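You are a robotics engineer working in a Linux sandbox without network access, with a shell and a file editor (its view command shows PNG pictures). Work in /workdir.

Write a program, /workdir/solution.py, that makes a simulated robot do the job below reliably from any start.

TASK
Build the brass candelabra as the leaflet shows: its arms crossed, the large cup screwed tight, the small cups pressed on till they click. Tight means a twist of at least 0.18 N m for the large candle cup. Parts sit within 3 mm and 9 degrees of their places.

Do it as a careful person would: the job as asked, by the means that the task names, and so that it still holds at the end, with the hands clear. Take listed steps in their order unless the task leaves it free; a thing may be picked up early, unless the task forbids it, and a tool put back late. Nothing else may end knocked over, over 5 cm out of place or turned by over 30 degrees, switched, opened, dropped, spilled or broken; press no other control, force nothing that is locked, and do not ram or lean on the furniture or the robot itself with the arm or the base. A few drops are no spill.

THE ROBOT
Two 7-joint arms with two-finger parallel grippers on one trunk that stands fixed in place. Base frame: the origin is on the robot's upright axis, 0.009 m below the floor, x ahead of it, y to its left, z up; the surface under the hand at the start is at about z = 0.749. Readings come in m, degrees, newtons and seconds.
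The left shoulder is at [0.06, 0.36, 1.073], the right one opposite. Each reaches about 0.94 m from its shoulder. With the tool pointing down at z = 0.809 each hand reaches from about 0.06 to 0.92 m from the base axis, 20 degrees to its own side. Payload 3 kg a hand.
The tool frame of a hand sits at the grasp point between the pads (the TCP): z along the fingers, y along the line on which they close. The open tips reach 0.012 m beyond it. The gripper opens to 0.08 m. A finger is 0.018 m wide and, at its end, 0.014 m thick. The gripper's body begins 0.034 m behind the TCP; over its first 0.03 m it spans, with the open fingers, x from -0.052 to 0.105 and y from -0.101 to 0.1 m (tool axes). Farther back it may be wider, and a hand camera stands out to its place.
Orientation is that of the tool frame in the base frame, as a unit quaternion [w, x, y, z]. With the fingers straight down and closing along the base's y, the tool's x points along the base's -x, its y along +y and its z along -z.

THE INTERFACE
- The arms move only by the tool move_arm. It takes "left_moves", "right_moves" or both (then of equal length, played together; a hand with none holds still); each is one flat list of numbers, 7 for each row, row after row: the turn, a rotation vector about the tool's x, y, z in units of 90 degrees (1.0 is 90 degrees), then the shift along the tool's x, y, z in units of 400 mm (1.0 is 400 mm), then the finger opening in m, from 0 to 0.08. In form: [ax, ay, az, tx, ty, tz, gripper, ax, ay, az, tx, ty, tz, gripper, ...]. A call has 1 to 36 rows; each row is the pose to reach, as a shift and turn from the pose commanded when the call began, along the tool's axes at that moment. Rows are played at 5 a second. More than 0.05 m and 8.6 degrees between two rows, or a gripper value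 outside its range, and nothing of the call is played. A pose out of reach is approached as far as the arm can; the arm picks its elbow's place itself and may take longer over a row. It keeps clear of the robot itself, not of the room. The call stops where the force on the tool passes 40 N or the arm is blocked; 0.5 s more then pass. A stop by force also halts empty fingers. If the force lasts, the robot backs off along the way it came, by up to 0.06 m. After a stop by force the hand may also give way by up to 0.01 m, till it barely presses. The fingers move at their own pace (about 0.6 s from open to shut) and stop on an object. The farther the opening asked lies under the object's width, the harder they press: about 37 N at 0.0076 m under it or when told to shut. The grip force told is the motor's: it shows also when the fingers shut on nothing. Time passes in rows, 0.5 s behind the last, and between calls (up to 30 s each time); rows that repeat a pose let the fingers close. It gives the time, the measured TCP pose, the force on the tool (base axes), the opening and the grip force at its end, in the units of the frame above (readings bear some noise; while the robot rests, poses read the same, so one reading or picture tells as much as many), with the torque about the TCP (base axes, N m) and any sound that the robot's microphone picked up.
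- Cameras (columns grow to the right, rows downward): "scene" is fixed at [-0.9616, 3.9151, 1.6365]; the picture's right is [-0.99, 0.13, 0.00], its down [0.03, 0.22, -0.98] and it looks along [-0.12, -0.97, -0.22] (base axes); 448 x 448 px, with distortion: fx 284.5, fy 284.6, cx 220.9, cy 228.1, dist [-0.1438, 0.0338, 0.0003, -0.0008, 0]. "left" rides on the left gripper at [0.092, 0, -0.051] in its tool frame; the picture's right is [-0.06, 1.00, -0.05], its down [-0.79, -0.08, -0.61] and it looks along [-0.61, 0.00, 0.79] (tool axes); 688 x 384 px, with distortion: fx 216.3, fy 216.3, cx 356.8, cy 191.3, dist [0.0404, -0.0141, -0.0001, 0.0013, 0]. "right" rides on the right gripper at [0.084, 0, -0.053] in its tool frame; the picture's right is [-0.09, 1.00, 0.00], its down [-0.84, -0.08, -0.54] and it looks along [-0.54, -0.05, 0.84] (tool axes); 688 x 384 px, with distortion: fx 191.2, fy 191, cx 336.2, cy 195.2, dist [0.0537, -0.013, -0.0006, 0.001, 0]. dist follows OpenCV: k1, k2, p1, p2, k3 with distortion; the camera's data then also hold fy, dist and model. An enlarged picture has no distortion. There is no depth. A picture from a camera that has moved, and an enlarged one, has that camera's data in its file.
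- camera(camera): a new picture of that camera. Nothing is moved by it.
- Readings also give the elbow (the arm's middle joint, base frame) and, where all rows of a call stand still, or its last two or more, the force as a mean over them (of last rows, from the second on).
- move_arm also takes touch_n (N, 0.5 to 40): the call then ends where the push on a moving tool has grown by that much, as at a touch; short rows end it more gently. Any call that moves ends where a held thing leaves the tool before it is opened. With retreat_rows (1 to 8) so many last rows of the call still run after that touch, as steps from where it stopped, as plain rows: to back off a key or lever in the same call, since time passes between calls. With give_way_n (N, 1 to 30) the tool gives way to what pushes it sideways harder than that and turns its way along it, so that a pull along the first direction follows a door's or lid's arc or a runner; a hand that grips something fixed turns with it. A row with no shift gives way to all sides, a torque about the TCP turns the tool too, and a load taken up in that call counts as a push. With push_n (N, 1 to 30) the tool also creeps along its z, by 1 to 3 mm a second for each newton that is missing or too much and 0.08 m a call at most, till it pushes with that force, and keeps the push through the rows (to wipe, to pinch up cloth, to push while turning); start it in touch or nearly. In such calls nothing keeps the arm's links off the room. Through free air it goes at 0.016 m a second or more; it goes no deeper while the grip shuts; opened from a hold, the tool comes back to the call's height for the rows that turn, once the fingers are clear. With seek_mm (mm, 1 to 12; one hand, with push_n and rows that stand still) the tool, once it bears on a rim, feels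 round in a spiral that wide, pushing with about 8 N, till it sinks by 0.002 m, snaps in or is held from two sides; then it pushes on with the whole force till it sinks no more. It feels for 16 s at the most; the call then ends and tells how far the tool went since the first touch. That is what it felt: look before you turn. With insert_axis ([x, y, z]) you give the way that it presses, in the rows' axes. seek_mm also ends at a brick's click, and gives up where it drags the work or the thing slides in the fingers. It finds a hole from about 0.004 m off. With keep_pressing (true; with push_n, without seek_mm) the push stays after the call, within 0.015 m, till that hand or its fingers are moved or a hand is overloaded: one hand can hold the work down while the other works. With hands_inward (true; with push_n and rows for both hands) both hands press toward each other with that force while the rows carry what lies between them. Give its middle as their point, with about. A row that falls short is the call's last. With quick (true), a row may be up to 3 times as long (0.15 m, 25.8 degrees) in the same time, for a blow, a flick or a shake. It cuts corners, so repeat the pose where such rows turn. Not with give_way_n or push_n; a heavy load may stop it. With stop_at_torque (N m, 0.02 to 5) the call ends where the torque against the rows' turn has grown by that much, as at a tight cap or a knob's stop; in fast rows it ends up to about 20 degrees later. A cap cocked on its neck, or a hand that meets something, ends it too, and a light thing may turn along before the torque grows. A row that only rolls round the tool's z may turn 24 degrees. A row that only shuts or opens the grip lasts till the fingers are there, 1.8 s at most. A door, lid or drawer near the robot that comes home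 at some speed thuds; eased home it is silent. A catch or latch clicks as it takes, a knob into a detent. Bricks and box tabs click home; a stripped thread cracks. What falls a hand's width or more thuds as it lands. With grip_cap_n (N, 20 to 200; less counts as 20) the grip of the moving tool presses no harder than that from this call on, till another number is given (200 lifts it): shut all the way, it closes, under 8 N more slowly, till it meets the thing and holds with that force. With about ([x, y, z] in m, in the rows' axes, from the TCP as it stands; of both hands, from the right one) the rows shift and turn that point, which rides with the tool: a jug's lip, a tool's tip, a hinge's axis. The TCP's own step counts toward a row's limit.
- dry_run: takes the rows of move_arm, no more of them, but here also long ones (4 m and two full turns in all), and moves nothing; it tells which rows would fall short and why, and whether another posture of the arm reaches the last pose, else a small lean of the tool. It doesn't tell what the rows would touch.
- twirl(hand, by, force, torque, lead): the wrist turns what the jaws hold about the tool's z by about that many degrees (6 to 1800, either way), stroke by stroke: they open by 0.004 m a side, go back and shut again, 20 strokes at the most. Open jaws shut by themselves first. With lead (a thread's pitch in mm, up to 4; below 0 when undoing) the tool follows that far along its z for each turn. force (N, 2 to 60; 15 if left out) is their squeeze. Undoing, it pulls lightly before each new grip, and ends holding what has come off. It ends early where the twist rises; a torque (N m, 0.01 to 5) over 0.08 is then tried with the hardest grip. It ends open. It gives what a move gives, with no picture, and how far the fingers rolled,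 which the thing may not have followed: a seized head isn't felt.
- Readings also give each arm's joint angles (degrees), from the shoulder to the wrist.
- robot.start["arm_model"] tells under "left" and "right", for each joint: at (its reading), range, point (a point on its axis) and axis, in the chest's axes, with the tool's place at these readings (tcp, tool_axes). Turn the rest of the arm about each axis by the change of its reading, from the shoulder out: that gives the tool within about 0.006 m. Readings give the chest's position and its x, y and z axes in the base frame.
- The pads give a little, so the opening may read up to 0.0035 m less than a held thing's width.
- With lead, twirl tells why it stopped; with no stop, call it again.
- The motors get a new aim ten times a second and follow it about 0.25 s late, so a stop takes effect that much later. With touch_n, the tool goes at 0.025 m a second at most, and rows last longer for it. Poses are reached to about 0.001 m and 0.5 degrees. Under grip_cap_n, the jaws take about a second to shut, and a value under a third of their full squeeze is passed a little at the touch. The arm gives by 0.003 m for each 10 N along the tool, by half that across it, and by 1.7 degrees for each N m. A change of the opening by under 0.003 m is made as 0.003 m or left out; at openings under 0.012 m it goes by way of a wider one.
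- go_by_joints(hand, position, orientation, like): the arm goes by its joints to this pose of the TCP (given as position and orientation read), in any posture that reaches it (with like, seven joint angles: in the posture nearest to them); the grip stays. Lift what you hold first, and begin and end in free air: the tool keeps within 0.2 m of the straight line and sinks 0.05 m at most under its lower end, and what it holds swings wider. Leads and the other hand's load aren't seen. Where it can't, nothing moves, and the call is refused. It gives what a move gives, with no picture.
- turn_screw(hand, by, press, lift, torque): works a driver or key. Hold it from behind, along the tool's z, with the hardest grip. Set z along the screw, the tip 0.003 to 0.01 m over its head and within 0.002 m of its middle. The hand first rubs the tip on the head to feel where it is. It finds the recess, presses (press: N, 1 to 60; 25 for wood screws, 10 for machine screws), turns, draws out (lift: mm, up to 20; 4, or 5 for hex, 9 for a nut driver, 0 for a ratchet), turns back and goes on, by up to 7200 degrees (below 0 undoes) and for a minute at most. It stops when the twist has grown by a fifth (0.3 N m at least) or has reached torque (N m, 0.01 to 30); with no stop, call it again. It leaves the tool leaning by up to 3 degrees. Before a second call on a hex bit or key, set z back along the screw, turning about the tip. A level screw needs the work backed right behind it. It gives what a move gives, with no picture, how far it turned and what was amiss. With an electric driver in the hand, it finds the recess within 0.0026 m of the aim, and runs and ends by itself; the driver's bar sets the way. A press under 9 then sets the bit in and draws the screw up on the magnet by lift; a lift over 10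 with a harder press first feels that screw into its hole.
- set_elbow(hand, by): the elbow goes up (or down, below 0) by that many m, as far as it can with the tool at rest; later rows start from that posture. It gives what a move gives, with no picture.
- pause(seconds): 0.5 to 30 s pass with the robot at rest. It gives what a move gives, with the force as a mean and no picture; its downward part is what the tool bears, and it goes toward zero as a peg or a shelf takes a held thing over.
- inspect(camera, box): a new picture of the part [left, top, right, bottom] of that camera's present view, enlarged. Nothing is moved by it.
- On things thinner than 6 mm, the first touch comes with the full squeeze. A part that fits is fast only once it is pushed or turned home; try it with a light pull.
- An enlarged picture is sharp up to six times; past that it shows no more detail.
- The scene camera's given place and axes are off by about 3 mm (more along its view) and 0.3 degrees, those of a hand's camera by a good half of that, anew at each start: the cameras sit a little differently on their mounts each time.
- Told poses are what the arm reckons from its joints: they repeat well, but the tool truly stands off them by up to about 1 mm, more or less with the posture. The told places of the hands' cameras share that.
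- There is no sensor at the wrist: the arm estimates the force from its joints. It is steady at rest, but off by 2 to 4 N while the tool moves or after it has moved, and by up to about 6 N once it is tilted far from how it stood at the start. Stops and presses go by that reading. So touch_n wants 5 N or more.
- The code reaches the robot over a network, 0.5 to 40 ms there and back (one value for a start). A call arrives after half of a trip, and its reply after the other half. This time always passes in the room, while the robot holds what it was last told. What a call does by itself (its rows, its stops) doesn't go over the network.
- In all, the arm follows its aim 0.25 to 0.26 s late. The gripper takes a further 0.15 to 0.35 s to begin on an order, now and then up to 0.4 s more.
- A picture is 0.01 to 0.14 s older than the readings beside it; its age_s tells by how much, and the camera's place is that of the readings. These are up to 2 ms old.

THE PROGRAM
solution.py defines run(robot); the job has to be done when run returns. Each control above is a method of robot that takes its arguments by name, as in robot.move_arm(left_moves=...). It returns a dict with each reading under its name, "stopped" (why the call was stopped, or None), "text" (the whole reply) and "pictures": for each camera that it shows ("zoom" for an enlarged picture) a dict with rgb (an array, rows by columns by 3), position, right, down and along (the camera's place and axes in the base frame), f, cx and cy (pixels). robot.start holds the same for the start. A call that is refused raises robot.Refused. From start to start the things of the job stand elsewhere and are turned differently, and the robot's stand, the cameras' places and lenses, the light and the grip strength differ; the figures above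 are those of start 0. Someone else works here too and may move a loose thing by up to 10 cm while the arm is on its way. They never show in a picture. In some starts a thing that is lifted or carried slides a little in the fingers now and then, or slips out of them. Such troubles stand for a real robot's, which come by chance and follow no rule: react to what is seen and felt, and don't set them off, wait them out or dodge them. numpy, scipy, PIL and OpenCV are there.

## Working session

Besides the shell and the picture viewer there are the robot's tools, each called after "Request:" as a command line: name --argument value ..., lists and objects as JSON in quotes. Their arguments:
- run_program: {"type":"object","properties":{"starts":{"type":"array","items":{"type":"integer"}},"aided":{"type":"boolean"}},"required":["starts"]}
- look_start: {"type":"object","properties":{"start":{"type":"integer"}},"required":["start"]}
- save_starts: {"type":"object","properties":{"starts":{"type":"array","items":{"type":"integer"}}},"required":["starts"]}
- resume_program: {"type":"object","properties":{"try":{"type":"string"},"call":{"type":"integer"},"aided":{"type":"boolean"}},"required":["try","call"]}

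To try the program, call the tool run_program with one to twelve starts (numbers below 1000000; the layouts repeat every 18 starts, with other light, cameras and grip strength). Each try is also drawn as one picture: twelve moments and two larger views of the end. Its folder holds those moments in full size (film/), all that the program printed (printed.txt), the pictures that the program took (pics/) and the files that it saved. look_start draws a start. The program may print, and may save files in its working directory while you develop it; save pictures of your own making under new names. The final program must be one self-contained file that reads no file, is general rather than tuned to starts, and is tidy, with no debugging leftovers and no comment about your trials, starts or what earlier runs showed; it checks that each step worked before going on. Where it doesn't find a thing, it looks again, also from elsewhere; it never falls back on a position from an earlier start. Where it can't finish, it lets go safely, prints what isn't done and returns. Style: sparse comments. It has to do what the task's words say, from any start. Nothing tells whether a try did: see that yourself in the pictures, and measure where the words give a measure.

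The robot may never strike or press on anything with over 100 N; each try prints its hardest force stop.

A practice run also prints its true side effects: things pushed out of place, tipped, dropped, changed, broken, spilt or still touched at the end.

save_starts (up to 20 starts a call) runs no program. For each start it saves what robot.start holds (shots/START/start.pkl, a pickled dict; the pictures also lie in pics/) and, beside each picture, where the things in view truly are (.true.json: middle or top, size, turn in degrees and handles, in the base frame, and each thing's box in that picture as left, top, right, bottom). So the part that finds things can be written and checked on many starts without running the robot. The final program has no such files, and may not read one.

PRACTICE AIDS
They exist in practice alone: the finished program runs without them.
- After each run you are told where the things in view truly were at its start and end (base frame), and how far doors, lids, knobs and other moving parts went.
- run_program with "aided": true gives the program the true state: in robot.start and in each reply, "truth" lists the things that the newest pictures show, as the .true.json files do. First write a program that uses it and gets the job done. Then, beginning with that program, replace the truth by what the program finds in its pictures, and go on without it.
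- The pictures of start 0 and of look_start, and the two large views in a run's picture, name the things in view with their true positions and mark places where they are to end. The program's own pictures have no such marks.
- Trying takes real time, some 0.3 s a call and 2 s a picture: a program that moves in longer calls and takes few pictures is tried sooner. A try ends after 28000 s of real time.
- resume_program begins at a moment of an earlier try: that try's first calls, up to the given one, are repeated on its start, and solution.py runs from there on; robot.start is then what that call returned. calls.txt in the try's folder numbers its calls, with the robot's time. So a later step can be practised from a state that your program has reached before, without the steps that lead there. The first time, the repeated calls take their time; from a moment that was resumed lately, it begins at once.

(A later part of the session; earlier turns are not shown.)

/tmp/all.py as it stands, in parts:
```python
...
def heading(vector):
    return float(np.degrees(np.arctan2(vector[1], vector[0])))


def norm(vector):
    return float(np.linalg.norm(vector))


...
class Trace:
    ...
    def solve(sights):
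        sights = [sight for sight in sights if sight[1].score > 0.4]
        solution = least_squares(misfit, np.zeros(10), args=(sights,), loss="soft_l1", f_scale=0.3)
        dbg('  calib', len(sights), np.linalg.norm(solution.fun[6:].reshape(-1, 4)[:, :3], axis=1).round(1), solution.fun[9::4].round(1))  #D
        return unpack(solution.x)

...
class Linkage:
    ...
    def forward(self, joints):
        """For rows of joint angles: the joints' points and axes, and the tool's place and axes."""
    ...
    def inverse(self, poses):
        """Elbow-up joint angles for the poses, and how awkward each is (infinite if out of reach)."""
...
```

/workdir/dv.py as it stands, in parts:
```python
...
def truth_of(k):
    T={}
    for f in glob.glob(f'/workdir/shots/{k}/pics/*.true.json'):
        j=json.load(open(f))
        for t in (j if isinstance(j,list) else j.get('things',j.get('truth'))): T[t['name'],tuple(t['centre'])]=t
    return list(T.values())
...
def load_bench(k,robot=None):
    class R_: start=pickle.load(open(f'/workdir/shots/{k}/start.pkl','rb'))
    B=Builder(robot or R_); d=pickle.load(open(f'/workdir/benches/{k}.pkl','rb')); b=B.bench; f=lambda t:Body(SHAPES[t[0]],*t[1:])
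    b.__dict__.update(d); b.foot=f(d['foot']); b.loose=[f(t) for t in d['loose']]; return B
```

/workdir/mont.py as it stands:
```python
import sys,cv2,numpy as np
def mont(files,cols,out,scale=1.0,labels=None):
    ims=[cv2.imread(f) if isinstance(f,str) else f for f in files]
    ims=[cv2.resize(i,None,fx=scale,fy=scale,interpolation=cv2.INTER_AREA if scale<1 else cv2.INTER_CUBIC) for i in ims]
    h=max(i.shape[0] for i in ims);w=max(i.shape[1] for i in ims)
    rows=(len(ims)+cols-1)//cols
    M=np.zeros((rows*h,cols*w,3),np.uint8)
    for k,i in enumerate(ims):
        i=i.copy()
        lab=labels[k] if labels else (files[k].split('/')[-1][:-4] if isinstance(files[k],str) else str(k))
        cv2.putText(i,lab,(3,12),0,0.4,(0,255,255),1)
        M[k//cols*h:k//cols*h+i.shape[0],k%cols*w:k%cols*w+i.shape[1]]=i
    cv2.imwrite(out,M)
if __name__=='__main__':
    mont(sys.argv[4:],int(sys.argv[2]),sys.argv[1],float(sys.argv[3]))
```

```bash
cd /workdir && cat src/g_work.py; cat dv.py t18.py t16.py
```

```text
# ---------------------------------------------------------------- handling parts

# Sideways offsets (m) at which a hole is tried; the error is largest along the camera's view.
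TRIALS = 0.0007 * np.array(sorted(itertools.product(range(-4, 5), range(-2, 3), [0]),
                                  key=lambda offset: np.hypot(offset[0], 1.7 * offset[1]))[:25])
# Twists in N m; TIGHT lies well over what the task asks, as the wrist's reading is rough.
SNUG, TIGHT, PITCH = 0.15, 0.33, 1.25


def study_load(hand):
    """Measures how the load sits in the fingers."""
    tool, load, best = (hand.p, hand.R), hand.load, None
    shot = hand.zoom(load.carried(*tool).world(load.shape.hull[np.abs(load.shape.hull[:, 0]) < 60]), 0.01)
    for pivot, slide in itertools.product((0, 12, -12, 25, -25), (0, 0.006, 0.012)):
        guess = load.moved(-slide * UP @ tool[1], (0, pivot, 0), pivot=PAD * UP).carried(*tool)
        found = locate([shot], guess, (2, 0.7, 2), (1, 4, load.shape in ARMS), 5, tool[0], tool[1])
        best = found if best is None or found.score > best.score + 0.03 else best
        if best.score > 0.58:
            break
    new = best.seen_from(*tool)  #D
    dbg('   load', (new.centre - load.centre) * 1e3, turn_vector(new.R @ load.R.T), best.score, slide, pivot)  #D
    if best.score > 0.35:
        hand.load = best.seen_from(*tool)


def lower(hand, heights, touch=6):
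    """Takes the hand straight down through these heights (m, the first is its own), till it touches something."""
    for first in range(1, len(heights), 36):
        drops = np.outer(heights[first:first + 36] - heights[first - 1], UP)
        if hand.play(np.c_[np.zeros_like(drops), drops @ hand.R / 0.4], touch_n=touch)["stopped"]:
            return


def thread_on(hand, seat):
    """Lowers the load over its rod or peg, feeling round where it catches."""
    load, top, scale, keyed = hand.load, post_under(seat)[1], seat.scale, seat.shape in ARMS
    held = load.carried(hand.p, hand.R)
    if held.tilt > 14:
        raise Trouble(f"the {seat.shape.name} has turned in the fingers")
    spin = keyed * wrap(heading(seat.R[:, 0]) - heading(held.R[:, 0]), 180)
    R = turn_z(spin) @ turn(np.degrees(np.cross(held.R[:, 2], UP))) @ hand.R
    if seat.shape in (LARGE, SMALL):
        goal, enough, catches = top - 9, top - 4, [top, top - 9]
    else:
        goal = max(release_height(seat, load), 1)
        catches = [top, top - TIP + SHOULDER, 0]
        enough = max(goal + 2.5, catches[1] - 7)
    across, start = np.array([np.cross(R[:, 1], UP), R[:, 1], UP]), top + 3
    for count, offset in enumerate(TRIALS @ across):
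        frame = turn_z(keyed * (0, 2.5, -2.5)[count % 3]) @ R
        base, heights = seat.p + offset - frame @ load.p, [start]
        hand.settle(base + start * scale * UP, frame)
        while heights[-1] > goal:
            careful = any(-3 < heights[-1] - catch < 6 for catch in catches)
            heights.append(max(goal, heights[-1] - (1.5 if careful else 5)))
        lower(hand, scale * np.array(heights), 9)
        height = (hand.p - base)[2] / scale
        dbg('   thread', count, 'height', height, 'top', top, 'goal', goal, (hand.p - base)[:2] * 1e3, hand.reading("contact_force"))  #D
        if height < enough:
            return
        start = min(top, height) + 3
        hand.move(hand.p + (start - height) * scale * UP)
    hand.move(hand.p + (top + 20 - start) * scale * UP, step=0.005)
    raise Trouble(f"the {seat.shape.name} does not go on")


def press_home(hand):
    """Presses a small cup down, harder and harder, till it clicks."""
    down = unit(-UP @ hand.R * [0.5, 0.5, 1]).tolist()
    for force in (14, 19, 23, 27, 30, 30):
        if not hand.link.clicked:
            hand.play(np.zeros((5, 6)), push_n=force, insert_axis=down)
            dbg('   press', force, hand.p, hand.reading("contact_force"))  #D


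def twist_home(hand, R):
    """Turns the large cup bit by bit, bearing down so that the foot stays put; tells if it has come tight."""
    hand.move(hand.p, turn_z(45) @ R)
    hand.set_grip(0)
    twists = np.zeros(0)
    while len(twists) < 12 and (twists >= TIGHT).sum() < 3:
        hand.play([(0, 0, angle / 90, 0, 0, 0) for angle in (0, 4, 8)], push_n=10)
        twists = np.append(twists, hand.reading("wrist_torque")[2])
    dbg('twists', twists, hand.p, hand.reading("gripper_force"))  #D
    return (twists >= TIGHT).sum() >= 2


def screw_tight(hand, seat, R):
    """Screws the large cup, which stands on its thread, down on the pan and tight."""
    shot = hand.zoom(seat.world(LARGE.hull), 0.012)
    found = best_fit(locate([shot], seat.moved(rise * UP), (1, 1, 2), (2, 2, 0), 5) for rise in (0, 0.005))
    dbg('cup', (found.p - seat.p) * 1e3, found.tilt, found.score)  #D
    if found.score < GOOD_FIT:
        raise Upset("the large cup is not where it was")
    hand.reach_in(found.on_axis(32), R, 0.05)
    hand.settle(found.on_axis(32), R)
    for _ in range(8):
        reply = hand.act("twirl", hand=hand.name, by=900, torque=SNUG, lead=PITCH)
        dbg('twirl', (hand.p - seat.on_axis(32)) * 1e3, reply["fingers rolled"], reply["stopped"])  #D
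        if reply["stopped"] and (hand.p - seat.on_axis(32))[2] < 0.0035:
            if twist_home(hand, R):
                return
            break
        if reply["fingers rolled"] < 20:
            hand.act("twirl", hand=hand.name, by=-180, force=60, lead=-PITCH)
            hand.set_grip(0.045)
        hand.move(hand.p, R)
    raise Upset("the large cup did not come tight")


# ---------------------------------------------------------------- building

PATIENCE = 14


class Builder:
    def __init__(self, robot):
        self.link, self.bench = Link(robot), Bench()
        self.hands = [Hand(name, self.link) for name in HANDS]
        self.planner = Planner(self.bench, self.hands)
        self.scout = Scout(self.bench, self.hands, self.planner)
        self.travel, self.seats = self.scout.travel, []
        self.foot_known, self.clearings_left, self.fast = False, 0, True

    def missing(self):
        return [*STACK, *[SMALL] * 4][len(self.bench.fitted):]

    def pick(self, grasp):
        bench, hand, shape = self.bench, grasp.hand, grasp.part.shape
        dbg('pick', shape.name, hand.name, grasp.part.centre, round(grasp.part.tilt), 'yaw', grasp.yaw, 'tilt', grasp.tilt)  #D
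        hand.set_grip(grasp.opening)
        self.travel(hand, *grasp.pose(HOVER))
        self.scout.look(hand)
        held = grasp.load.world(shape.skin)
        near = min(0.02 - held[np.abs(held[:, 0]) < 0.02, 2].min(), 0.05)
        for back, reach in ((near, 9), (0.0, 4)):
            if grasp.part not in bench.loose:
                raise Trouble(f"the {shape.name} is no longer where it was")
            bench.loose.remove(grasp.part)
            shot = hand.zoom(grasp.part.world(shape.hull), 0.001 * reach + 0.003)
            old = grasp.part  #D
            grasp.part = best_fit(locate_loose([shot], grasp.part, share * reach, 1.2) for share in (0.5, 1))
            dbg('   fit', (grasp.part.p - old.p) * 1e3, grasp.part.score, (grasp.part.lowest - bench.z) * 1e3)  #D
            if grasp.part.score < GOOD_FIT:
                raise Trouble(f"the {shape.name} is not as it seemed")
            bench.loose.append(grasp.part)
            hand.reach_in(*grasp.pose(back), HOVER - back)
        hand.set_grip(0)
        bench.loose.remove(grasp.part)
        dbg('   grip', hand.opening, grasp.width, (hand.p - grasp.pose()[0]) * 1e3)  #D
        if not -0.008 < hand.opening - grasp.width < 0.003:
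            hand.set_grip(grasp.opening)
            raise Trouble(f"the fingers missed the {shape.name}")
        load = grasp.part.seen_from(hand.p, hand.R)
        hand.load, hand.way_out = load.moved((0, -load.world(grasp.point)[1], 0)), 0.0
        hand.move(hand.p + LIFT * UP, step=0.008)

    def set_down(self, hand, spots):
        """Sets the load on the best of the spots, upright if it can."""
        bench, shape = self.bench, hand.load.shape
        for _ in range(3):
            option = self.planner.best_setting(hand, hand.load, spots, self.planner.obstacles(hand))
            p, R = chosen(option, f"set the {shape.name} down")
            if norm(p + 0.04 * UP - hand.p) < 0.015 and np.trace(R.T @ hand.R) > 2.99:
                break
            self.travel(hand, p + 0.04 * UP, R)
            study_load(hand)
        rest = bench.z - hand.load.carried(np.zeros(3), R).lowest
        floor = max(rest - 0.003, bench.z + lowest_tcp(round(np.degrees(np.arcsin(R[2, 0])))) - 0.001)
        lower(hand, np.r_[np.linspace(hand.p[2], floor + 0.008, 9), floor + np.linspace(0.007, 0, 8)])
        dbg('   set', round(np.degrees(np.arcsin(R[2, 0]))), (hand.p[2] - rest) * 1e3, hand.load.carried(hand.p, hand.R).tilt, hand.reading("contact_force"))  #D
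        body = hand.load.carried(hand.p, hand.R)
        tilt = rest_tilt(body)
        yaw = heading(body.R[:, 2]) + 90 if tilt else heading(body.R[:, 0])
        bench.loose.append(bench.resting(shape, body.centre if tilt else body.p, yaw, tilt))
        hand.let_go()

    def move_foot(self, lane):
        """Carries the foot, with what is on it, out of the lane."""
        bench = self.bench
        hand, R, spot = chosen(self.planner.foot_move(lane), "move the foot")
        (hold, width), shift, rise = bench.handle(), spot - bench.foot.p, self.planner.rise_to(spot)
        dbg('MOVE FOOT', hand.name, spot, rise)  #D
        hand.set_grip(width + 0.02)
        self.travel(hand, hold + 0.05 * UP, R)
        self.foot_known = False
        hand.reach_in(hold, R, 0.05)
        hand.set_grip(0)
        for p in (hold + rise * UP, hold + rise * UP + shift):
            if hand.opening < 0.003 or hand.move(p, step=0.01)["stopped"]:
                break
            dbg('   carry', (hand.p - hold) * 1e3, hand.opening, hand.reading("contact_force"))  #D
        if hand.opening > 0.003:
            lower(hand, np.arange(hand.p[2], hold[2] - 0.009, -0.002), 10)
        bench.foot = bench.foot.moved((hand.p - hold) * [1, 1, 0])
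        hand.let_go()

    def shift(self, parts, seat):
        """Moves one of the parts to an open place, upright if it can; or else the thing that is in its way."""
        option = self.planner.indirect(parts, self.planner.takers(seat))
        if not np.isfinite(option[0]):
            blocker, lane = self.planner.in_the_way(parts[0])
            if blocker not in self.bench.loose:
                self.move_foot(lane)
                return
            option = self.planner.indirect([blocker], self.hands, lane)
        grasp, spots = chosen(option, f"get at the {seat.shape.name}")
        dbg('shift', option[0])  #D
        self.pick(grasp)
        self.set_down(grasp.hand, spots)

    def make_room(self):
        """Moves a part that is hard to get at, or will be once the candelabra has grown; tells if there was one."""
        bench = self.bench
        self.scout.survey(self.missing())
        seats = list(map(bench.on_foot, self.seats))
        for count, seat in enumerate(seats):
            for part in bench.all_of(seat.shape) if count <= len(STACK) else ():
                later = self.planner.hardship(part, [bench.foot, *seats[:count]])
                if later > 1.5 and not later < self.planner.hardship(part) + 0.5:
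                    self.shift([part], seat)
                    return True
        return False

    def sight(self, hand, seat, R):
        """The seat, as the loaded hand sees it from two places close by."""
        (post, _), shots = post_under(seat), []
        places = chosen(self.planner.sightings(hand, post, R), f"see the {post.shape.name} past its load")
        self.travel(hand, places[0], R)
        for p in places:
            hand.settle(p, R, 0.005)
            shots.append(hand.zoom(post.world(post.shape.hull), 0.012))
        study_load(hand)
        shots = [shot.behind(hand.load.carried(*shot.tool)) for shot in shots]
        axis = self.bench.foot.p
        guesses = [post.moved(spin=spin * UP, pivot=axis) for spin in ((0, -6, 6) if seat.shape is SMALL else [0])]
        found = best_fit(locate(shots, guess, (reach / 3, reach / 3, 1), reach=reach)
                         for guess in guesses for reach in (3, 8))
        dbg('   sight', (found.p - post.p) * 1e3, found.score)  #D
        if found.score < GOOD_FIT or min(norm(found.p - guess.p) for guess in guesses) > 0.008:
            raise Upset(f"the {post.shape.name} is not where it was")
        return seat.moved(found.p - post.p)

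    def check_seated(self, hand, seat, within=0.003, sides=(0, 70, -70)):
        """The part as it is seen on its seat, if need be from other sides."""
        for yaw in (None, *sides):
            if yaw is not None:
                self.scout.view(hand, seat.centre, 0.13, heading(seat.p - hand.linkage.shoulder) + yaw, -12)
            shot = hand.zoom(seat.world(seat.shape.hull), 0.008)
            if seat.shape not in (LARGE, SMALL):
                top = STACK[seat.shape] + (HUB if seat.shape in ARMS else seat.shape.height)
                shot = shot.behind(self.bench.foot.with_shape(rod_shape(top)))
            found = locate([shot], seat, (0.6, 0.6, 2.5), (1, 1, 2.5 * (seat.shape in ARMS)), 6)
            dbg('   seen', (found.centre - seat.centre) * 1e3, turn_vector(found.R @ seat.R.T), found.score)  #D
            if found.score > GOOD_FIT and norm(found.centre - seat.centre) < within:
                return found
        raise Trouble(f"the {seat.shape.name} does not sit in its place")

    def mount(self):
        """One step toward having the next part in its place."""
        bench, place = self.bench, self.seats[len(self.bench.fitted)]
        seat = bench.on_foot(place)
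        self.scout.survey(self.missing())
        parts = bench.all_of(seat.shape)
        if not parts:
            raise Trouble(f"no {seat.shape.name} is to be found")
        cost, plan = self.planner.direct(parts, seat)
        dbg('MOUNT', seat.shape.name, cost)  #D
        if not np.isfinite(cost):
            self.shift(parts, seat)
            return
        grasp, R = plan
        self.pick(grasp)
        hand, seat, self.link.clicked = grasp.hand, self.sight(grasp.hand, seat, R), False
        # A part that slips away now may well land in its place.
        with contextlib.suppress(Slip):
            thread_on(hand, seat)
            if seat.shape is SMALL:
                press_home(hand)
            hand.let_go()
        hand.withdraw()
        bench.fitted.append(place)
        try:
            found = self.check_seated(hand, seat.moved(0.004 * UP * (seat.shape is LARGE)), 0.005)
        except Trouble:
            bench.fitted.pop()
            raise
        bench.fitted[-1] = place.moved((found.p - bench.on_foot(place).p) * [1, 1, 0] @ bench.foot.R)
        self.fast = seat.shape is not LARGE and (seat.shape is not SMALL or self.link.clicked)

    def press_again(self, seat):
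        """Takes a new hold of a small cup that has not clicked, and presses it."""
        hand, tilt, R = chosen(cheapest(self.planner.mountings(seat)), "press the small cup")
        grasp = Grasp(hand, seat, heading(R[:, 1]) - 90 - heading(seat.R[:, 0]), tilt)
        hand.set_grip(grasp.opening)
        self.travel(hand, *grasp.pose(0.05))
        grasp.part = seat.moved(self.check_seated(hand, seat, 0.006, sides=()).centre - seat.centre)
        hand.reach_in(*grasp.pose(), 0.05)
        hand.set_grip(0)
        press_home(hand)
        if not self.link.clicked:
            hand.move(hand.p - 0.002 * UP, step=0.0005)
        hand.let_go()
        if not self.link.clicked:
            raise Trouble("a small cup does not click")

    def tighten(self, seat):
        hand, R = chosen(self.planner.turning(seat), "turn the large cup")
        hand.set_grip(0.05)
        self.travel(hand, seat.on_axis(70), R)
        screw_tight(hand, seat, R)
        hand.withdraw()
        self.scout.study_arm(hand)
        self.check_seated(hand, self.bench.built()[-1])

    def free_hands(self):
        for hand in self.hands:
            hand.withdraw()
            if hand.load is not None:
                part = hand.load.carried(hand.p, hand.R)
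                self.set_down(hand, list(self.planner.free_spots(hand, part, [hand])))

    def step(self):
        self.free_hands()
        if not self.foot_known:
            self.scout.get_bearings()
            self.foot_known = True
            if LONG in self.missing():
                self.seats, self.clearings_left = self.planner.seats(), 8
        elif self.clearings_left:
            self.clearings_left -= 1
            self.clearings_left *= self.make_room()
        elif not self.fast:
            cup = self.bench.built()[-1]
            (self.tighten if cup.shape is LARGE else self.press_again)(cup)
            self.fast = True
        else:
            self.mount()

    def build(self):
        for hand in self.hands:
            hand.move(np.r_[hand.p[:2], max(hand.p[2], self.bench.z + 0.39)], step=0.04)
            hand.swing(*hand.park, hand.park_joints)
        steps, reason = collections.Counter(), "it took too many steps"
        while self.missing() or not self.fast:
            stage = len(self.bench.fitted), self.fast, self.clearings_left > 0
            steps[stage] += 1
            if steps[stage] > PATIENCE:
                raise Trouble(reason)
            try:
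                self.step()
            except Trouble as trouble:
                reason = str(trouble)
                dbg('TROUBLE', reason)  #D
                self.foot_known &= not isinstance(trouble, Upset)
                for hand in self.hands:
                    hand.failures.append(hand.aim)

    def finish(self):
        """Leaves both hands empty and clear of the work."""
        with contextlib.suppress(Trouble):
            self.free_hands()
        for hand in self.hands:
            with contextlib.suppress(Trouble):
                if hand.load is not None:
                    lower(hand, np.arange(hand.p[2], self.bench.z, -0.003))
                    hand.let_go()
                hand.travel(*hand.park, self.planner.obstacles(hand))


def run(robot):
    builder = Builder(robot)
    try:
        builder.build()
    except Trouble as trouble:
        left = [] if builder.fast else [f"fasten the {builder.bench.fitted[-1].shape.name}"]
        left += [f"fit the {shape.name}" for shape in builder.missing()]
        print(f"Stopped, as {trouble}. Not done: {', '.join(left)}.")
    finally:
        builder.finish()
import glob,pickle,time,sys
_src=''.join(open(f).read() for f in sorted(glob.glob('/workdir/src/[a-y]_*.py')))
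open('/tmp/all.py','w').write(_src)
exec(compile(_src,'/tmp/all.py','exec'))
from mont import mont
np.set_printoptions(precision=4,suppress=True,linewidth=170)
def cam_of(p):
    R=np.array([p['right'],p['down'],p['along']]).T; u,_,v=np.linalg.svd(R)
    return Camera(np.array(p['position']),u@v,(p['f'],p.get('fy',p['f'])),(p['cx'],p['cy']),p['rgb'].shape[1::-1],np.array(p['dist'],float) if 'dist' in p else None)
def overlay(shot,bodies,cam=None,n=300,half=None,P=None):
    cam=cam or shot.camera
    b=bodies[0]; half=half or 1.25*b.scale*np.hypot(b.shape.radius,b.shape.height/2)
    v=cam.facing(b.centre if P is None else P,half,2*half/n)
    im=np.clip(255*(sample(shot.image,cam.project(v.p+v.rays(v.grid())))/255)**0.75,0,255).astype(np.uint8)[...,::-1].copy()
    for b in bodies:
        pts,_=b.shape.edges(b.local(cam.p),half*50)
        for u,w in np.round(v.project(b.world(pts))).astype(int):
            if 0<=u<im.shape[1] and 0<=w<im.shape[0]: im[w,u]=(255,0,255)
    return im[::-1,::-1][:n,:n].copy()
import json
def pic_of(f):
    p=json.load(open(f[:-4]+'.json')); p['rgb']=cv2.imread(f)[...,::-1].copy(); return p
KIND={'foot':FOOT,'tall':TALL,'ball':BALL,'long':LONG,'spool':SPOOL,'short c':SHORT,'pan':PAN,'large':LARGE,'small':SMALL}
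def truth_of(k):
    T={}
    for f in glob.glob(f'/workdir/shots/{k}/pics/*.true.json'):
        j=json.load(open(f))
        for t in (j if isinstance(j,list) else j.get('things',j.get('truth'))): T[t['name'],tuple(t['centre'])]=t
    return list(T.values())
def body_of(t,S):
    ks=[k for k in KIND if k in t['name']]
    if not ks: return None
    sh=KIND[ks[0]]; R=turn_z(t['yaw'])@turn_x(t['tilt'])
    return Body(sh,np.array(t['centre'])-R[:,2]*sh.height/2*S,R,S)
def hands_of(k):
    class R_: start=pickle.load(open(f'/workdir/shots/{k}/start.pkl','rb'))
    link=Link(R_); return [Hand(h,link) for h in HANDS]
def read_log(d):
    log=pickle.load(open(d+'/log.pkl','rb')); files=[f for f in sorted(glob.glob(d+'/pics/*.png'),key=lambda f:int(f.split('/')[-1].split('_')[0])) if '/000_' not in f]; i=0
    for n,kw,r in log:
        for c,p in r.get('pictures',{}).items():
            if n=='start': p['file']=f'{d}/pics/000_{c}.png'
            else: p['file']=files[i] if i<len(files) else None; i+=1
    return log
def shots_of(d):
    st={}
    for n,kw,r in read_log(d):
        st.update(r)
        if n in('camera','inspect') and 'pictures' in r:
            p=list(r['pictures'].values())[0]; p['rgb']=cv2.imread(p['file'])[...,::-1]; h=kw['camera']
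            yield h,r,Shot(p['rgb'],camera_of(p),(np.array(st[h+'_position']),Rotation.from_quat(np.roll(st[h+'_orientation'],-1)).as_matrix()),st[h+'_opening'])
def _f(a):
    if isinstance(a,(float,np.floating)): return '%.4g'%a
    if isinstance(a,np.ndarray): return str(a.round(3))
    return str(a)
def dbg(*a): print(*map(_f,a))
class Stop(BaseException): pass
class Replay:
    class Refused(Exception): pass
    def __init__(s,d,upto=10**9):
        s.log=read_log(d); s.i=0; s.upto=upto; s.start=s.fill(s.log[0][2])
    def fill(s,r):
        for p in r.get('pictures',{}).values(): p['rgb']=cv2.imread(p['file'])[...,::-1].copy()
        return r
    def __getattr__(s,n):
        def f(**kw):
            s.i+=1
            if s.i>s.upto or s.i>=len(s.log): raise Stop
            m,_,r=s.log[s.i]
            if m!=n: print('DIVERGED at',s.i,m,n); raise Stop
            if 'refused' in r: raise s.Refused(r['refused'])
            return s.fill(r) if n in('camera','inspect') else r
        return f
def replay(d,upto,quiet=True):
    global dbg
    old=dbg; r=Replay(d,upto); B=Builder(r)
    dbg=(lambda *a:None) if quiet is True else (lambda *a: old(r.i,*a) if r.i>=quiet else None)
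    try: B.build()
    except Stop: pass
    except Trouble as t: print('Trouble',t)
    dbg=old; return B
def plan_view(bench,extra=(),n=1000):
    im=np.zeros((int(1.2*n*.8),int(1.6*n*.8),3),np.uint8)
    def put(P,c):
        for x,y,z in P:
            u,v=int((0.8-y)*n*.8),int((1.2-x)*n*.8)
            if 0<=u<im.shape[1] and 0<=v<im.shape[0]: cv2.circle(im,(u,v),1,c if c else (int(min(255,(z-bench.z)*900)),120,255),-1)
    put(bench.cells()[bench.mat],(0,60,0)); C=bench.cells().reshape(-1,3); put(C[np.abs(bench.inset(C))<0.003],(255,255,255))
    put(bench.leaflet[np.argsort(bench.leaflet[:,2])],None)
    for b in bench.loose+bench.built(): put(b.world(b.shape.skin),(0,255,255))
    for P in extra: put(P,(255,0,255))
    return im
SHAPES={s.name:s for s in [FOOT,SMALL,*STACK]}
def load_bench(k,robot=None):
    class R_: start=pickle.load(open(f'/workdir/shots/{k}/start.pkl','rb'))
    B=Builder(robot or R_); d=pickle.load(open(f'/workdir/benches/{k}.pkl','rb')); b=B.bench; f=lambda t:Body(SHAPES[t[0]],*t[1:])
    b.__dict__.update(d); b.foot=f(d['foot']); b.loose=[f(t) for t in d['loose']]; return B
from dv import *
B=load_bench(6); b=B.bench; part=b.all_of(TALL)[0]; h=B.hands[0]; L=h.linkage
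print(L.limits, B.hands[1].linkage.limits); print(np.linalg.norm(np.diff(np.r_[L.points,[L.tcp]],axis=0),axis=1))
for tilt in (30,45,60,-35):
    G=[Grasp(h,part,y,tilt) for y in (range(105,215,15) if tilt>0 else range(-75,35,15))]
    j,s=L.inverse([g.pose() for g in G]); _,_,p,R=L.forward(j)
    for g,a,c,q in zip(G,j,s,p): print(tilt,g.yaw,a.round(),c.round(2),round(norm(q-g.pose()[0])*1e3,1))
from dv import *
import os
os.makedirs('benches',exist_ok=True)
def save(d,k):
    n=[int(l.split()[0]) for l in open(d+'/dbg.txt') if ' MOUNT ' in l or ' shift ' in l or 'TROUBLE' in l or 'MOVE' in l][0]
    B=replay(d,n); b=B.bench
    f=lambda p:(p.shape.name,p.p,p.R,p.scale)
    pickle.dump(dict(z=b.z,scale=b.scale,leaflet=b.leaflet,borders=b.borders,mat=b.mat,foot=f(b.foot),loose=[f(p) for p in b.loose]),open(f'benches/{k}.pkl','wb'))
    print(k,len(b.loose),b.borders[:,3].round(3)); return B
if __name__=='__main__':
    from multiprocessing import Pool
    jobs=[(f'runs/023_start{k}',k%18) for k in (16,10,19,24,18,20,21,22,23)]+[(f'runs/017_start{k}',k) for k in (8,11,13,14,17)]
    def go(a): save(*a)
    with Pool(4) as P: P.map(go,jobs)
    B=save('runs/023_start24',6); b=B.bench
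    cv2.imwrite('v/a.png',plan_view(b)[100:750,100:1100])
    part=b.all_of(TALL)[0]
    for hand in B.hands:
        for tilt in (0,20,30,45,52,60,70,80):
            for fam in grasp_families(hand,part,tilt):
                j,s=hand.linkage.inverse([g.pose() for g in fam]); ok=s<np.inf
                if ok.any(): print(hand.name,tilt,[(round(wrap(heading(part.R[:,0])+g.yaw)),round(c*1e3)) for g,c in zip(itertools.compress(fam,ok),hand.clearance(j[ok],B.planner.among(hand,[]),0.04))])
```

```bash
cd /workdir && ls shots && cat > t19.py <<'E'
from dv import *
import os
for k in sorted(map(int,os.listdir('shots'))):
    T=truth_of(k); s=''
    for t in sorted(T,key=lambda t:t['name']):
        n=t['name']; 
        s+=' %s(%.2f,%.2f%s)'%(''.join(w[:2] for w in n.split()[:2]),t['centre'][0],t['centre'][1],'' if abs(t.get('tilt',0))<5 else ' L')
    print(k,s)
E
python t19.py
```

```text
0
1
10
11
12
13
14
15
16
17
2
3
4
5
6
7
8
9
0  cafo(0.66,-0.01) cale(0.95,-0.40) cost(0.49,-0.16) drpa(0.55,0.06) laca(0.63,-0.12 L) loca(0.74,-0.41) shca(0.75,0.34) shst(0.55,-0.29) smca(0.48,0.09 L) smca(0.71,-0.23 L) smca(0.51,-0.03 L) smca(0.81,0.09 L) tast(0.80,0.15)
1  cafo(0.56,0.01) cale(0.77,-0.27) cost(0.48,0.15) laca(0.62,0.12 L) loca(0.47,0.27) shca(0.49,-0.40) smca(0.42,-0.19 L) smca(0.43,-0.28 L) smca(0.50,-0.21 L) smca(0.43,-0.09 L) tast(0.37,0.00)
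2  cafo(0.69,0.07) cale(0.87,-0.23) cost(0.50,0.04) drpa(0.82,0.18) laca(0.55,-0.24 L) loca(0.58,0.32) shca(0.66,-0.10) shst(0.73,0.27) smca(0.64,-0.23 L) smca(0.47,0.14 L) smca(0.72,0.17 L) smca(0.47,-0.07 L) tast(0.60,0.12)
3  cost(0.60,-0.06) drpa(0.81,0.28) laca(0.53,0.11 L) loca(0.66,0.36) shca(0.65,-0.19) shst(0.59,0.07) smca(0.65,0.53) smca(0.71,0.30) smca(0.57,-0.11) smca(0.72,-0.14) tast(0.58,0.44)
4  cafo(0.65,0.05) cost(0.51,-0.04) drpa(0.47,0.33) laca(0.58,-0.16 L) loca(0.59,-0.32) shca(0.59,0.26) shst(0.55,0.07) smca(0.65,-0.07 L) smca(0.50,-0.30 L) smca(0.43,-0.04 L) smca(0.64,-0.15 L) tast(0.57,-0.07)
5  cafo(0.67,0.08) cost(0.62,-0.40) drpa(0.83,0.10) laca(0.68,-0.17 L) loca(0.51,0.33) shca(0.48,-0.18) shst(0.56,-0.07) smca(0.76,0.13 L) smca(0.67,0.18 L) smca(0.51,0.17 L) smca(0.66,-0.04 L) tast(0.48,-0.01)
6  cafo(0.64,0.07) cale(0.87,-0.27) cost(0.66,-0.17) drpa(0.85,0.14) laca(0.72,0.21 L) loca(0.68,-0.28) shca(0.77,0.37) shst(0.48,-0.27) smca(0.56,0.17) smca(0.59,0.22) smca(0.49,-0.12) smca(0.54,-0.14) tast(0.88,0.01)
7  cafo(0.55,0.23) cale(0.80,0.01) cost(0.37,0.10) drpa(0.40,0.28) laca(0.34,0.27 L) loca(0.52,0.51) shca(0.48,-0.12) shst(0.40,-0.02) smca(0.55,0.35) smca(0.35,0.36) smca(0.63,0.02) smca(0.64,0.29) tast(0.39,0.43)
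8  cafo(0.52,0.00) cale(0.82,-0.24) cost(0.46,-0.23) drpa(0.67,0.06) laca(0.71,0.21 L) loca(0.60,-0.30) shca(0.61,0.40) shst(0.47,-0.13) smca(0.32,-0.20) smca(0.52,0.21) smca(0.45,0.10) smca(0.40,-0.09) tast(0.42,0.22)
9  cafo(0.66,0.09) cale(0.85,-0.14) cost(0.43,-0.09) drpa(0.63,0.30) laca(0.53,0.23 L) loca(0.55,-0.07) shca(0.67,0.43) shst(0.63,-0.24) smca(0.89,0.15) smca(0.65,0.23) smca(0.67,-0.18) tast(0.48,0.02)
10  cafo(0.58,0.15) cale(0.83,-0.16) cost(0.41,0.32) drpa(0.68,0.31) laca(0.38,0.00 L) loca(0.50,-0.13) shca(0.56,0.48) shst(0.41,-0.18) smca(0.42,0.17 L) smca(0.67,-0.25 L) smca(0.31,0.45 L) smca(0.37,-0.09 L) tast(0.71,0.48)
11  cafo(0.64,-0.03) cale(0.88,-0.39) cost(0.43,-0.21) drpa(0.45,0.09) laca(0.40,-0.15 L) loca(0.61,0.26) shca(0.56,-0.26) shst(0.49,0.24) smca(0.58,0.08) smca(0.75,-0.01) smca(0.61,-0.37) smca(0.62,-0.30) tast(0.65,0.10)
12  cafo(0.47,0.10) cale(0.74,-0.13) cost(0.34,0.32) drpa(0.49,0.31) laca(0.34,0.02 L) loca(0.41,0.48) shca(0.39,-0.06) shst(0.44,-0.23) smca(0.35,0.37) smca(0.63,0.38) smca(0.37,-0.14) smca(0.55,-0.22) tast(0.55,0.23)
13  cafo(0.62,0.02) cale(0.84,-0.33) cost(0.56,-0.28) drpa(0.76,0.09) laca(0.48,-0.04 L) loca(0.51,-0.26) shca(0.71,0.31) shst(0.48,0.27) smca(0.49,0.03) smca(0.42,-0.16) smca(0.69,0.13) smca(0.39,-0.29) tast(0.77,-0.03)
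14  cafo(0.65,0.07) cale(0.88,-0.13) cost(0.42,0.21) drpa(0.85,0.28) laca(0.74,0.23 L) loca(0.57,0.35) shca(0.46,-0.25) shst(0.76,0.35) smca(0.41,-0.05) smca(0.59,-0.28) smca(0.52,-0.21) smca(0.45,0.01) tast(0.48,0.35)
15  cafo(0.60,0.09) cale(0.78,-0.16) cost(0.62,0.23) drpa(0.74,0.27) laca(0.56,0.19 L) loca(0.45,-0.12) shca(0.36,0.08) shst(0.57,-0.07) smca(0.60,-0.27) smca(0.39,-0.23) smca(0.52,-0.01) smca(0.44,0.29) tast(0.76,0.20)
16  cafo(0.56,0.10) cale(0.76,-0.18) cost(0.50,-0.05) drpa(0.70,0.28) loca(0.47,0.32) shca(0.53,-0.19) shst(0.45,0.04) smca(0.58,0.28) smca(0.43,0.16) smca(0.44,-0.07) smca(0.58,-0.04) tast(0.67,0.14)
17  cafo(0.55,0.10) cale(0.77,-0.23) cost(0.43,-0.19) drpa(0.36,0.15) laca(0.39,0.20 L) loca(0.55,0.40) shca(0.45,-0.06) smca(0.65,0.12) smca(0.38,0.02) smca(0.48,-0.26) tast(0.72,0.21)
```

Request:
save_starts --starts '[24,42,60,78,96,114]'

```text
shots/24: start.pkl, pics/000_scene.true.json, pics/000_right.true.json, pics/000_left.true.json
shots/42: start.pkl, pics/000_scene.true.json, pics/000_right.true.json, pics/000_left.true.json
shots/60: start.pkl, pics/000_scene.true.json, pics/000_right.true.json, pics/000_left.true.json
shots/78: start.pkl, pics/000_scene.true.json, pics/000_right.true.json, pics/000_left.true.json
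shots/96: start.pkl, pics/000_scene.true.json, pics/000_right.true.json, pics/000_left.true.json
shots/114: start.pkl, pics/000_scene.true.json, pics/000_right.true.json, pics/000_left.true.json
```

```bash
cd /workdir && python t19.py | tail -6; python - <<'E'
from dv import *
for k in (6,24,42,60,78,96,114):
    T=truth_of(k)
    print(k,[(t['name'][:14],np.round(t['centre'],3).tolist(),t.get('yaw'),t.get('size')) for t in T if 'foot' in t['name'] or 'leaf' in t['name']])
E
```

```text
24  cafo(0.64,0.07) cale(0.87,-0.27) cost(0.66,-0.17) drpa(0.85,0.14) laca(0.72,0.21 L) loca(0.68,-0.28) shca(0.77,0.37) shst(0.48,-0.27) smca(0.56,0.17) smca(0.59,0.22) smca(0.49,-0.12) smca(0.54,-0.14) tast(0.88,0.01)
42  cafo(0.64,0.07) cale(0.87,-0.27) cost(0.66,-0.17) drpa(0.85,0.14) laca(0.72,0.21 L) loca(0.68,-0.28) shca(0.77,0.37) shst(0.48,-0.27) smca(0.56,0.17) smca(0.59,0.22) smca(0.49,-0.12) smca(0.54,-0.14) tast(0.88,0.01)
60  cafo(0.64,0.07) cale(0.87,-0.27) cost(0.66,-0.17) drpa(0.85,0.14) laca(0.72,0.21 L) loca(0.68,-0.28) shca(0.77,0.37) shst(0.48,-0.27) smca(0.56,0.17) smca(0.59,0.22) smca(0.49,-0.12) smca(0.54,-0.14) tast(0.88,0.01)
78  cafo(0.64,0.07) cale(0.87,-0.27) cost(0.66,-0.17) drpa(0.85,0.14) laca(0.72,0.21 L) loca(0.68,-0.28) shca(0.77,0.37) shst(0.48,-0.27) smca(0.56,0.17) smca(0.59,0.22) smca(0.49,-0.12) smca(0.54,-0.14) tast(0.88,0.01)
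96  cafo(0.64,0.07) cale(0.87,-0.27) cost(0.66,-0.17) drpa(0.85,0.14) laca(0.72,0.21 L) loca(0.68,-0.28) shca(0.77,0.37) shst(0.48,-0.27) smca(0.56,0.17) smca(0.59,0.22) smca(0.49,-0.12) smca(0.54,-0.14) tast(0.88,0.01)
114  cafo(0.64,0.07) cale(0.87,-0.27) cost(0.66,-0.17) drpa(0.85,0.14) laca(0.72,0.21 L) loca(0.68,-0.28) shca(0.77,0.37) shst(0.48,-0.27) smca(0.56,0.17) smca(0.59,0.22) smca(0.49,-0.12) smca(0.54,-0.14) tast(0.88,0.01)
6 [('candelabra lea', [0.866, -0.267, 0.86], -83.0, [0.408, 0.187, 0.258]), ('candelabra foo', [0.635, 0.067, 0.83], -99.0, [0.115, 0.115, 0.198])]
24 [('candelabra lea', [0.866, -0.267, 0.86], -83.0, [0.408, 0.187, 0.258]), ('candelabra foo', [0.635, 0.067, 0.83], -99.0, [0.115, 0.115, 0.198])]
42 [('candelabra lea', [0.866, -0.267, 0.86], -83.0, [0.408, 0.187, 0.258]), ('candelabra foo', [0.635, 0.067, 0.83], -99.0, [0.115, 0.115, 0.198])]
60 [('candelabra foo', [0.635, 0.067, 0.83], -99.0, [0.115, 0.115, 0.198]), ('candelabra lea', [0.866, -0.267, 0.86], -83.0, [0.408, 0.187, 0.258])]
78 [('candelabra foo', [0.635, 0.067, 0.83], -99.0, [0.115, 0.115, 0.198]), ('candelabra lea', [0.866, -0.267, 0.86], -83.0, [0.408, 0.187, 0.258])]
96 [('candelabra foo', [0.635, 0.067, 0.83], -99.0, [0.115, 0.115, 0.198]), ('candelabra lea', [0.866, -0.267, 0.86], -83.0, [0.408, 0.187, 0.258])]
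114 [('candelabra lea', [0.866, -0.267, 0.86], -83.0, [0.408, 0.187, 0.258]), ('candelabra foo', [0.635, 0.067, 0.83], -99.0, [0.115, 0.115, 0.198])]
```

```bash
cd /workdir && cat > t20.py <<'E'
from dv import *
B=load_bench(6); L=B.hands[0].linkage; z=B.bench.z
rng=np.random.default_rng(0)
J=rng.uniform([-60,-20,0,39,-100,-25,-200],[40,92,0,165,100,130,110],(60000,7))
_,_,p,R=L.forward(J); ok=(p[:,2]>z)&(p[:,2]<z+0.45)&(R[:,2,2]<-0.3)&(p[:,0]>0.25)
J,p,R=J[ok][:3000],p[ok][:3000],R[ok][:3000]; print(len(J))
def inv(self,poses,its,lam0,k,clampfix,init,cap=0.35):
    goals, frames = (np.array(column) for column in zip(*poses))
    joints, used = np.tile(init, (len(goals), 1)), [0, 1, 3, 4, 5]
    joints[:, 0] = [heading(goal - 0.2*F[:,2]- self.shoulder) * self.axes[0, 2] for goal,F in zip(goals,frames)]
    for _ in range(its):
        points, axes, p, R = self.forward(joints)
        error = np.c_[goals - p, 0.3 * (frames[..., 2] - R[..., 2])]
        J = np.concatenate([np.cross(axes, p[:, None] - points), 0.3 * np.cross(axes, R[:, None, :, 2])], -1)
        J = J[:, used]
        damping=(lam0+k*(error**2).sum(1))[:,None,None]*np.eye(5)
        change = np.linalg.solve(J @ J.transpose(0, 2, 1) + damping, J @ error[..., None])[..., 0]
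        joints[:, used] += np.degrees(change) / np.maximum(1, np.abs(change).max(1, keepdims=True) / cap)
        joints[:, 3] = np.maximum(joints[:, 3], clampfix)
    return joints,(np.linalg.norm(error,axis=1)<0.001)&(joints[:,3]>=38)
poses=list(zip(p,R))
j,s=L.inverse(poses); _,_,q,_=L.forward(j); print('old',(np.linalg.norm(q-p,axis=1)<0.001).mean(), np.isfinite(s).mean())
far=J[:,3]<55
for its,l0,k,c in [(30,2e-4,0,38),(30,1e-5,0.5,38),(30,1e-5,0.5,32),(20,1e-5,0.5,32),(20,1e-5,0.2,32),(20,1e-5,1,32),(30,1e-5,2,32),(15,1e-5,0.5,32)]:
    t=time.time(); j,ok=inv(L,poses,its,l0,k,c,[0.0,20,0,110,0,50,0]); print(its,l0,k,c,ok.mean(),ok[far].mean(),ok[np.abs(J[:,5])<15].mean(),(np.abs(j[ok,4])<=np.abs(J[ok,4])+1).mean(),round(time.time()-t,2))
E
python t20.py
```

```text
3000
old 0.994 0.9763333333333334
30 0.0002 0 38 0.9926666666666667 0.9940298507462687 0.9697802197802198 0.9361987911349899 0.21
30 1e-05 0.5 38 0.989 0.9791044776119403 0.9546703296703297 0.964273677114931 0.21
30 1e-05 0.5 32 0.989 0.9791044776119403 0.9546703296703297 0.964273677114931 0.2
20 1e-05 0.5 32 0.989 0.9791044776119403 0.9546703296703297 0.964273677114931 0.14
20 1e-05 0.2 32 0.9883333333333333 0.982089552238806 0.9519230769230769 0.9568296795952782 0.15
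20 1e-05 1 32 0.9886666666666667 0.9761194029850746 0.9532967032967034 0.9656102494942683 0.14
30 1e-05 2 32 0.988 0.9731343283582089 0.9505494505494505 0.9699730094466936 0.21
15 1e-05 0.5 32 0.989 0.9791044776119403 0.9546703296703297 0.964273677114931 0.11
```

```bash
cd /workdir && for d in runs/01[4-9]_* runs/02*; do if [ -f $d/dbg.txt ]; then n=$(grep -c "TROUBLE" $d/dbg.txt); echo "$d $n $(grep TROUBLE $d/dbg.txt | sed 's/.*TROUBLE //' | sort | uniq -c | awk '{$1=$1};1' | tr '\n' ';' | cut -c1-230) $(grep -h Stopped $d/printed.txt | cut -c1-40)"; fi; done
```

```text
runs/014_start0 1 1 the small cup is not as it seemed; 
runs/014_start12 0  
runs/014_start6 0  
runs/014_start9 1 1 the stem ball is not as it seemed; 
runs/015_start1 5 1 the small cup is not as it seemed;1 the small cup slipped out of the fingers;2 the stem ball slipped out of the fingers;1 the tall stem piece slipped out of the fingers; 
runs/015_start15 1 1 the large cup is not as it seemed; 
runs/015_start2 2 1 the saucer is not where it was;1 the short arm is not as it seemed; 
runs/015_start4 1 1 the small cup is not as it seemed; 
runs/015_start5 0  
runs/015_start7 0  
runs/016_start11 30 30 no arm can get at the long arm; Stopped, as no arm can get at the long a
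runs/016_start8 18 1 no arm can sab;17 no arm can set the long arm down; Stopped, as no arm can set the long arm 
runs/017_start10 25 22 no arm can get at the small cup;1 the small cup is no longer where it was;2 the small cup slipped out of the fingers; Stopped, as no arm can get at the small 
runs/017_start11 0  
runs/017_start13 1 1 the stem ball is not as it seemed; 
runs/017_start14 1 1 the long arm slipped out of the fingers; 
runs/017_start16 4 3 the large cup does not sit in its place;1 the saucer is not where it was; 
runs/017_start17 2 1 the right hand met something;1 the short arm is no longer where it was; 
runs/017_start19 17 13 no arm can get at the drip pan;1 the drip pan slipped out of the fingers;1 the large cup is no longer where it was;1 the left hand met something;1 the stem ball slipped out of the fingers; Stopped, as no arm can get at the drip p
runs/017_start37 1 1 the small cup is not as it seemed; 
runs/017_start55 1 1 the small cup is not as it seemed; 
runs/017_start8 1 1 the short arm is not as it seemed; 
runs/021_start10 1 1 the stem ball is not as it seemed; 
runs/021_start16 1 1 the large cup slipped out of the fingers; 
runs/021_start19 0  
runs/021_start24 1 1 the short arm is not as it seemed; 
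runs/023_start10 1 1 the small cup slipped out of the fingers; 
runs/023_start16 2 1 the short arm slipped out of the fingers;1 the small cup slipped out of the fingers; 
runs/023_start18 1 1 go_by_joints was refused: it found no way there; nothing moved; 
runs/023_start19 0  
runs/023_start20 2 1 the short arm is no longer where it was;1 the small cup is no longer where it was; 
runs/023_start21 14 1 the left arm does not reach there;3 the right arm does not reach there;9 the stem ball is not as it seemed;1 the stem ball slipped out of the fingers; Stopped, as the stem ball is not as it s
runs/023_start22 1 1 the tall stem piece slipped out of the fingers; 
runs/023_start23 0  
runs/023_start24 21 21 no arm can get at the tall stem piece; Stopped, as no arm can get at the tall s
```

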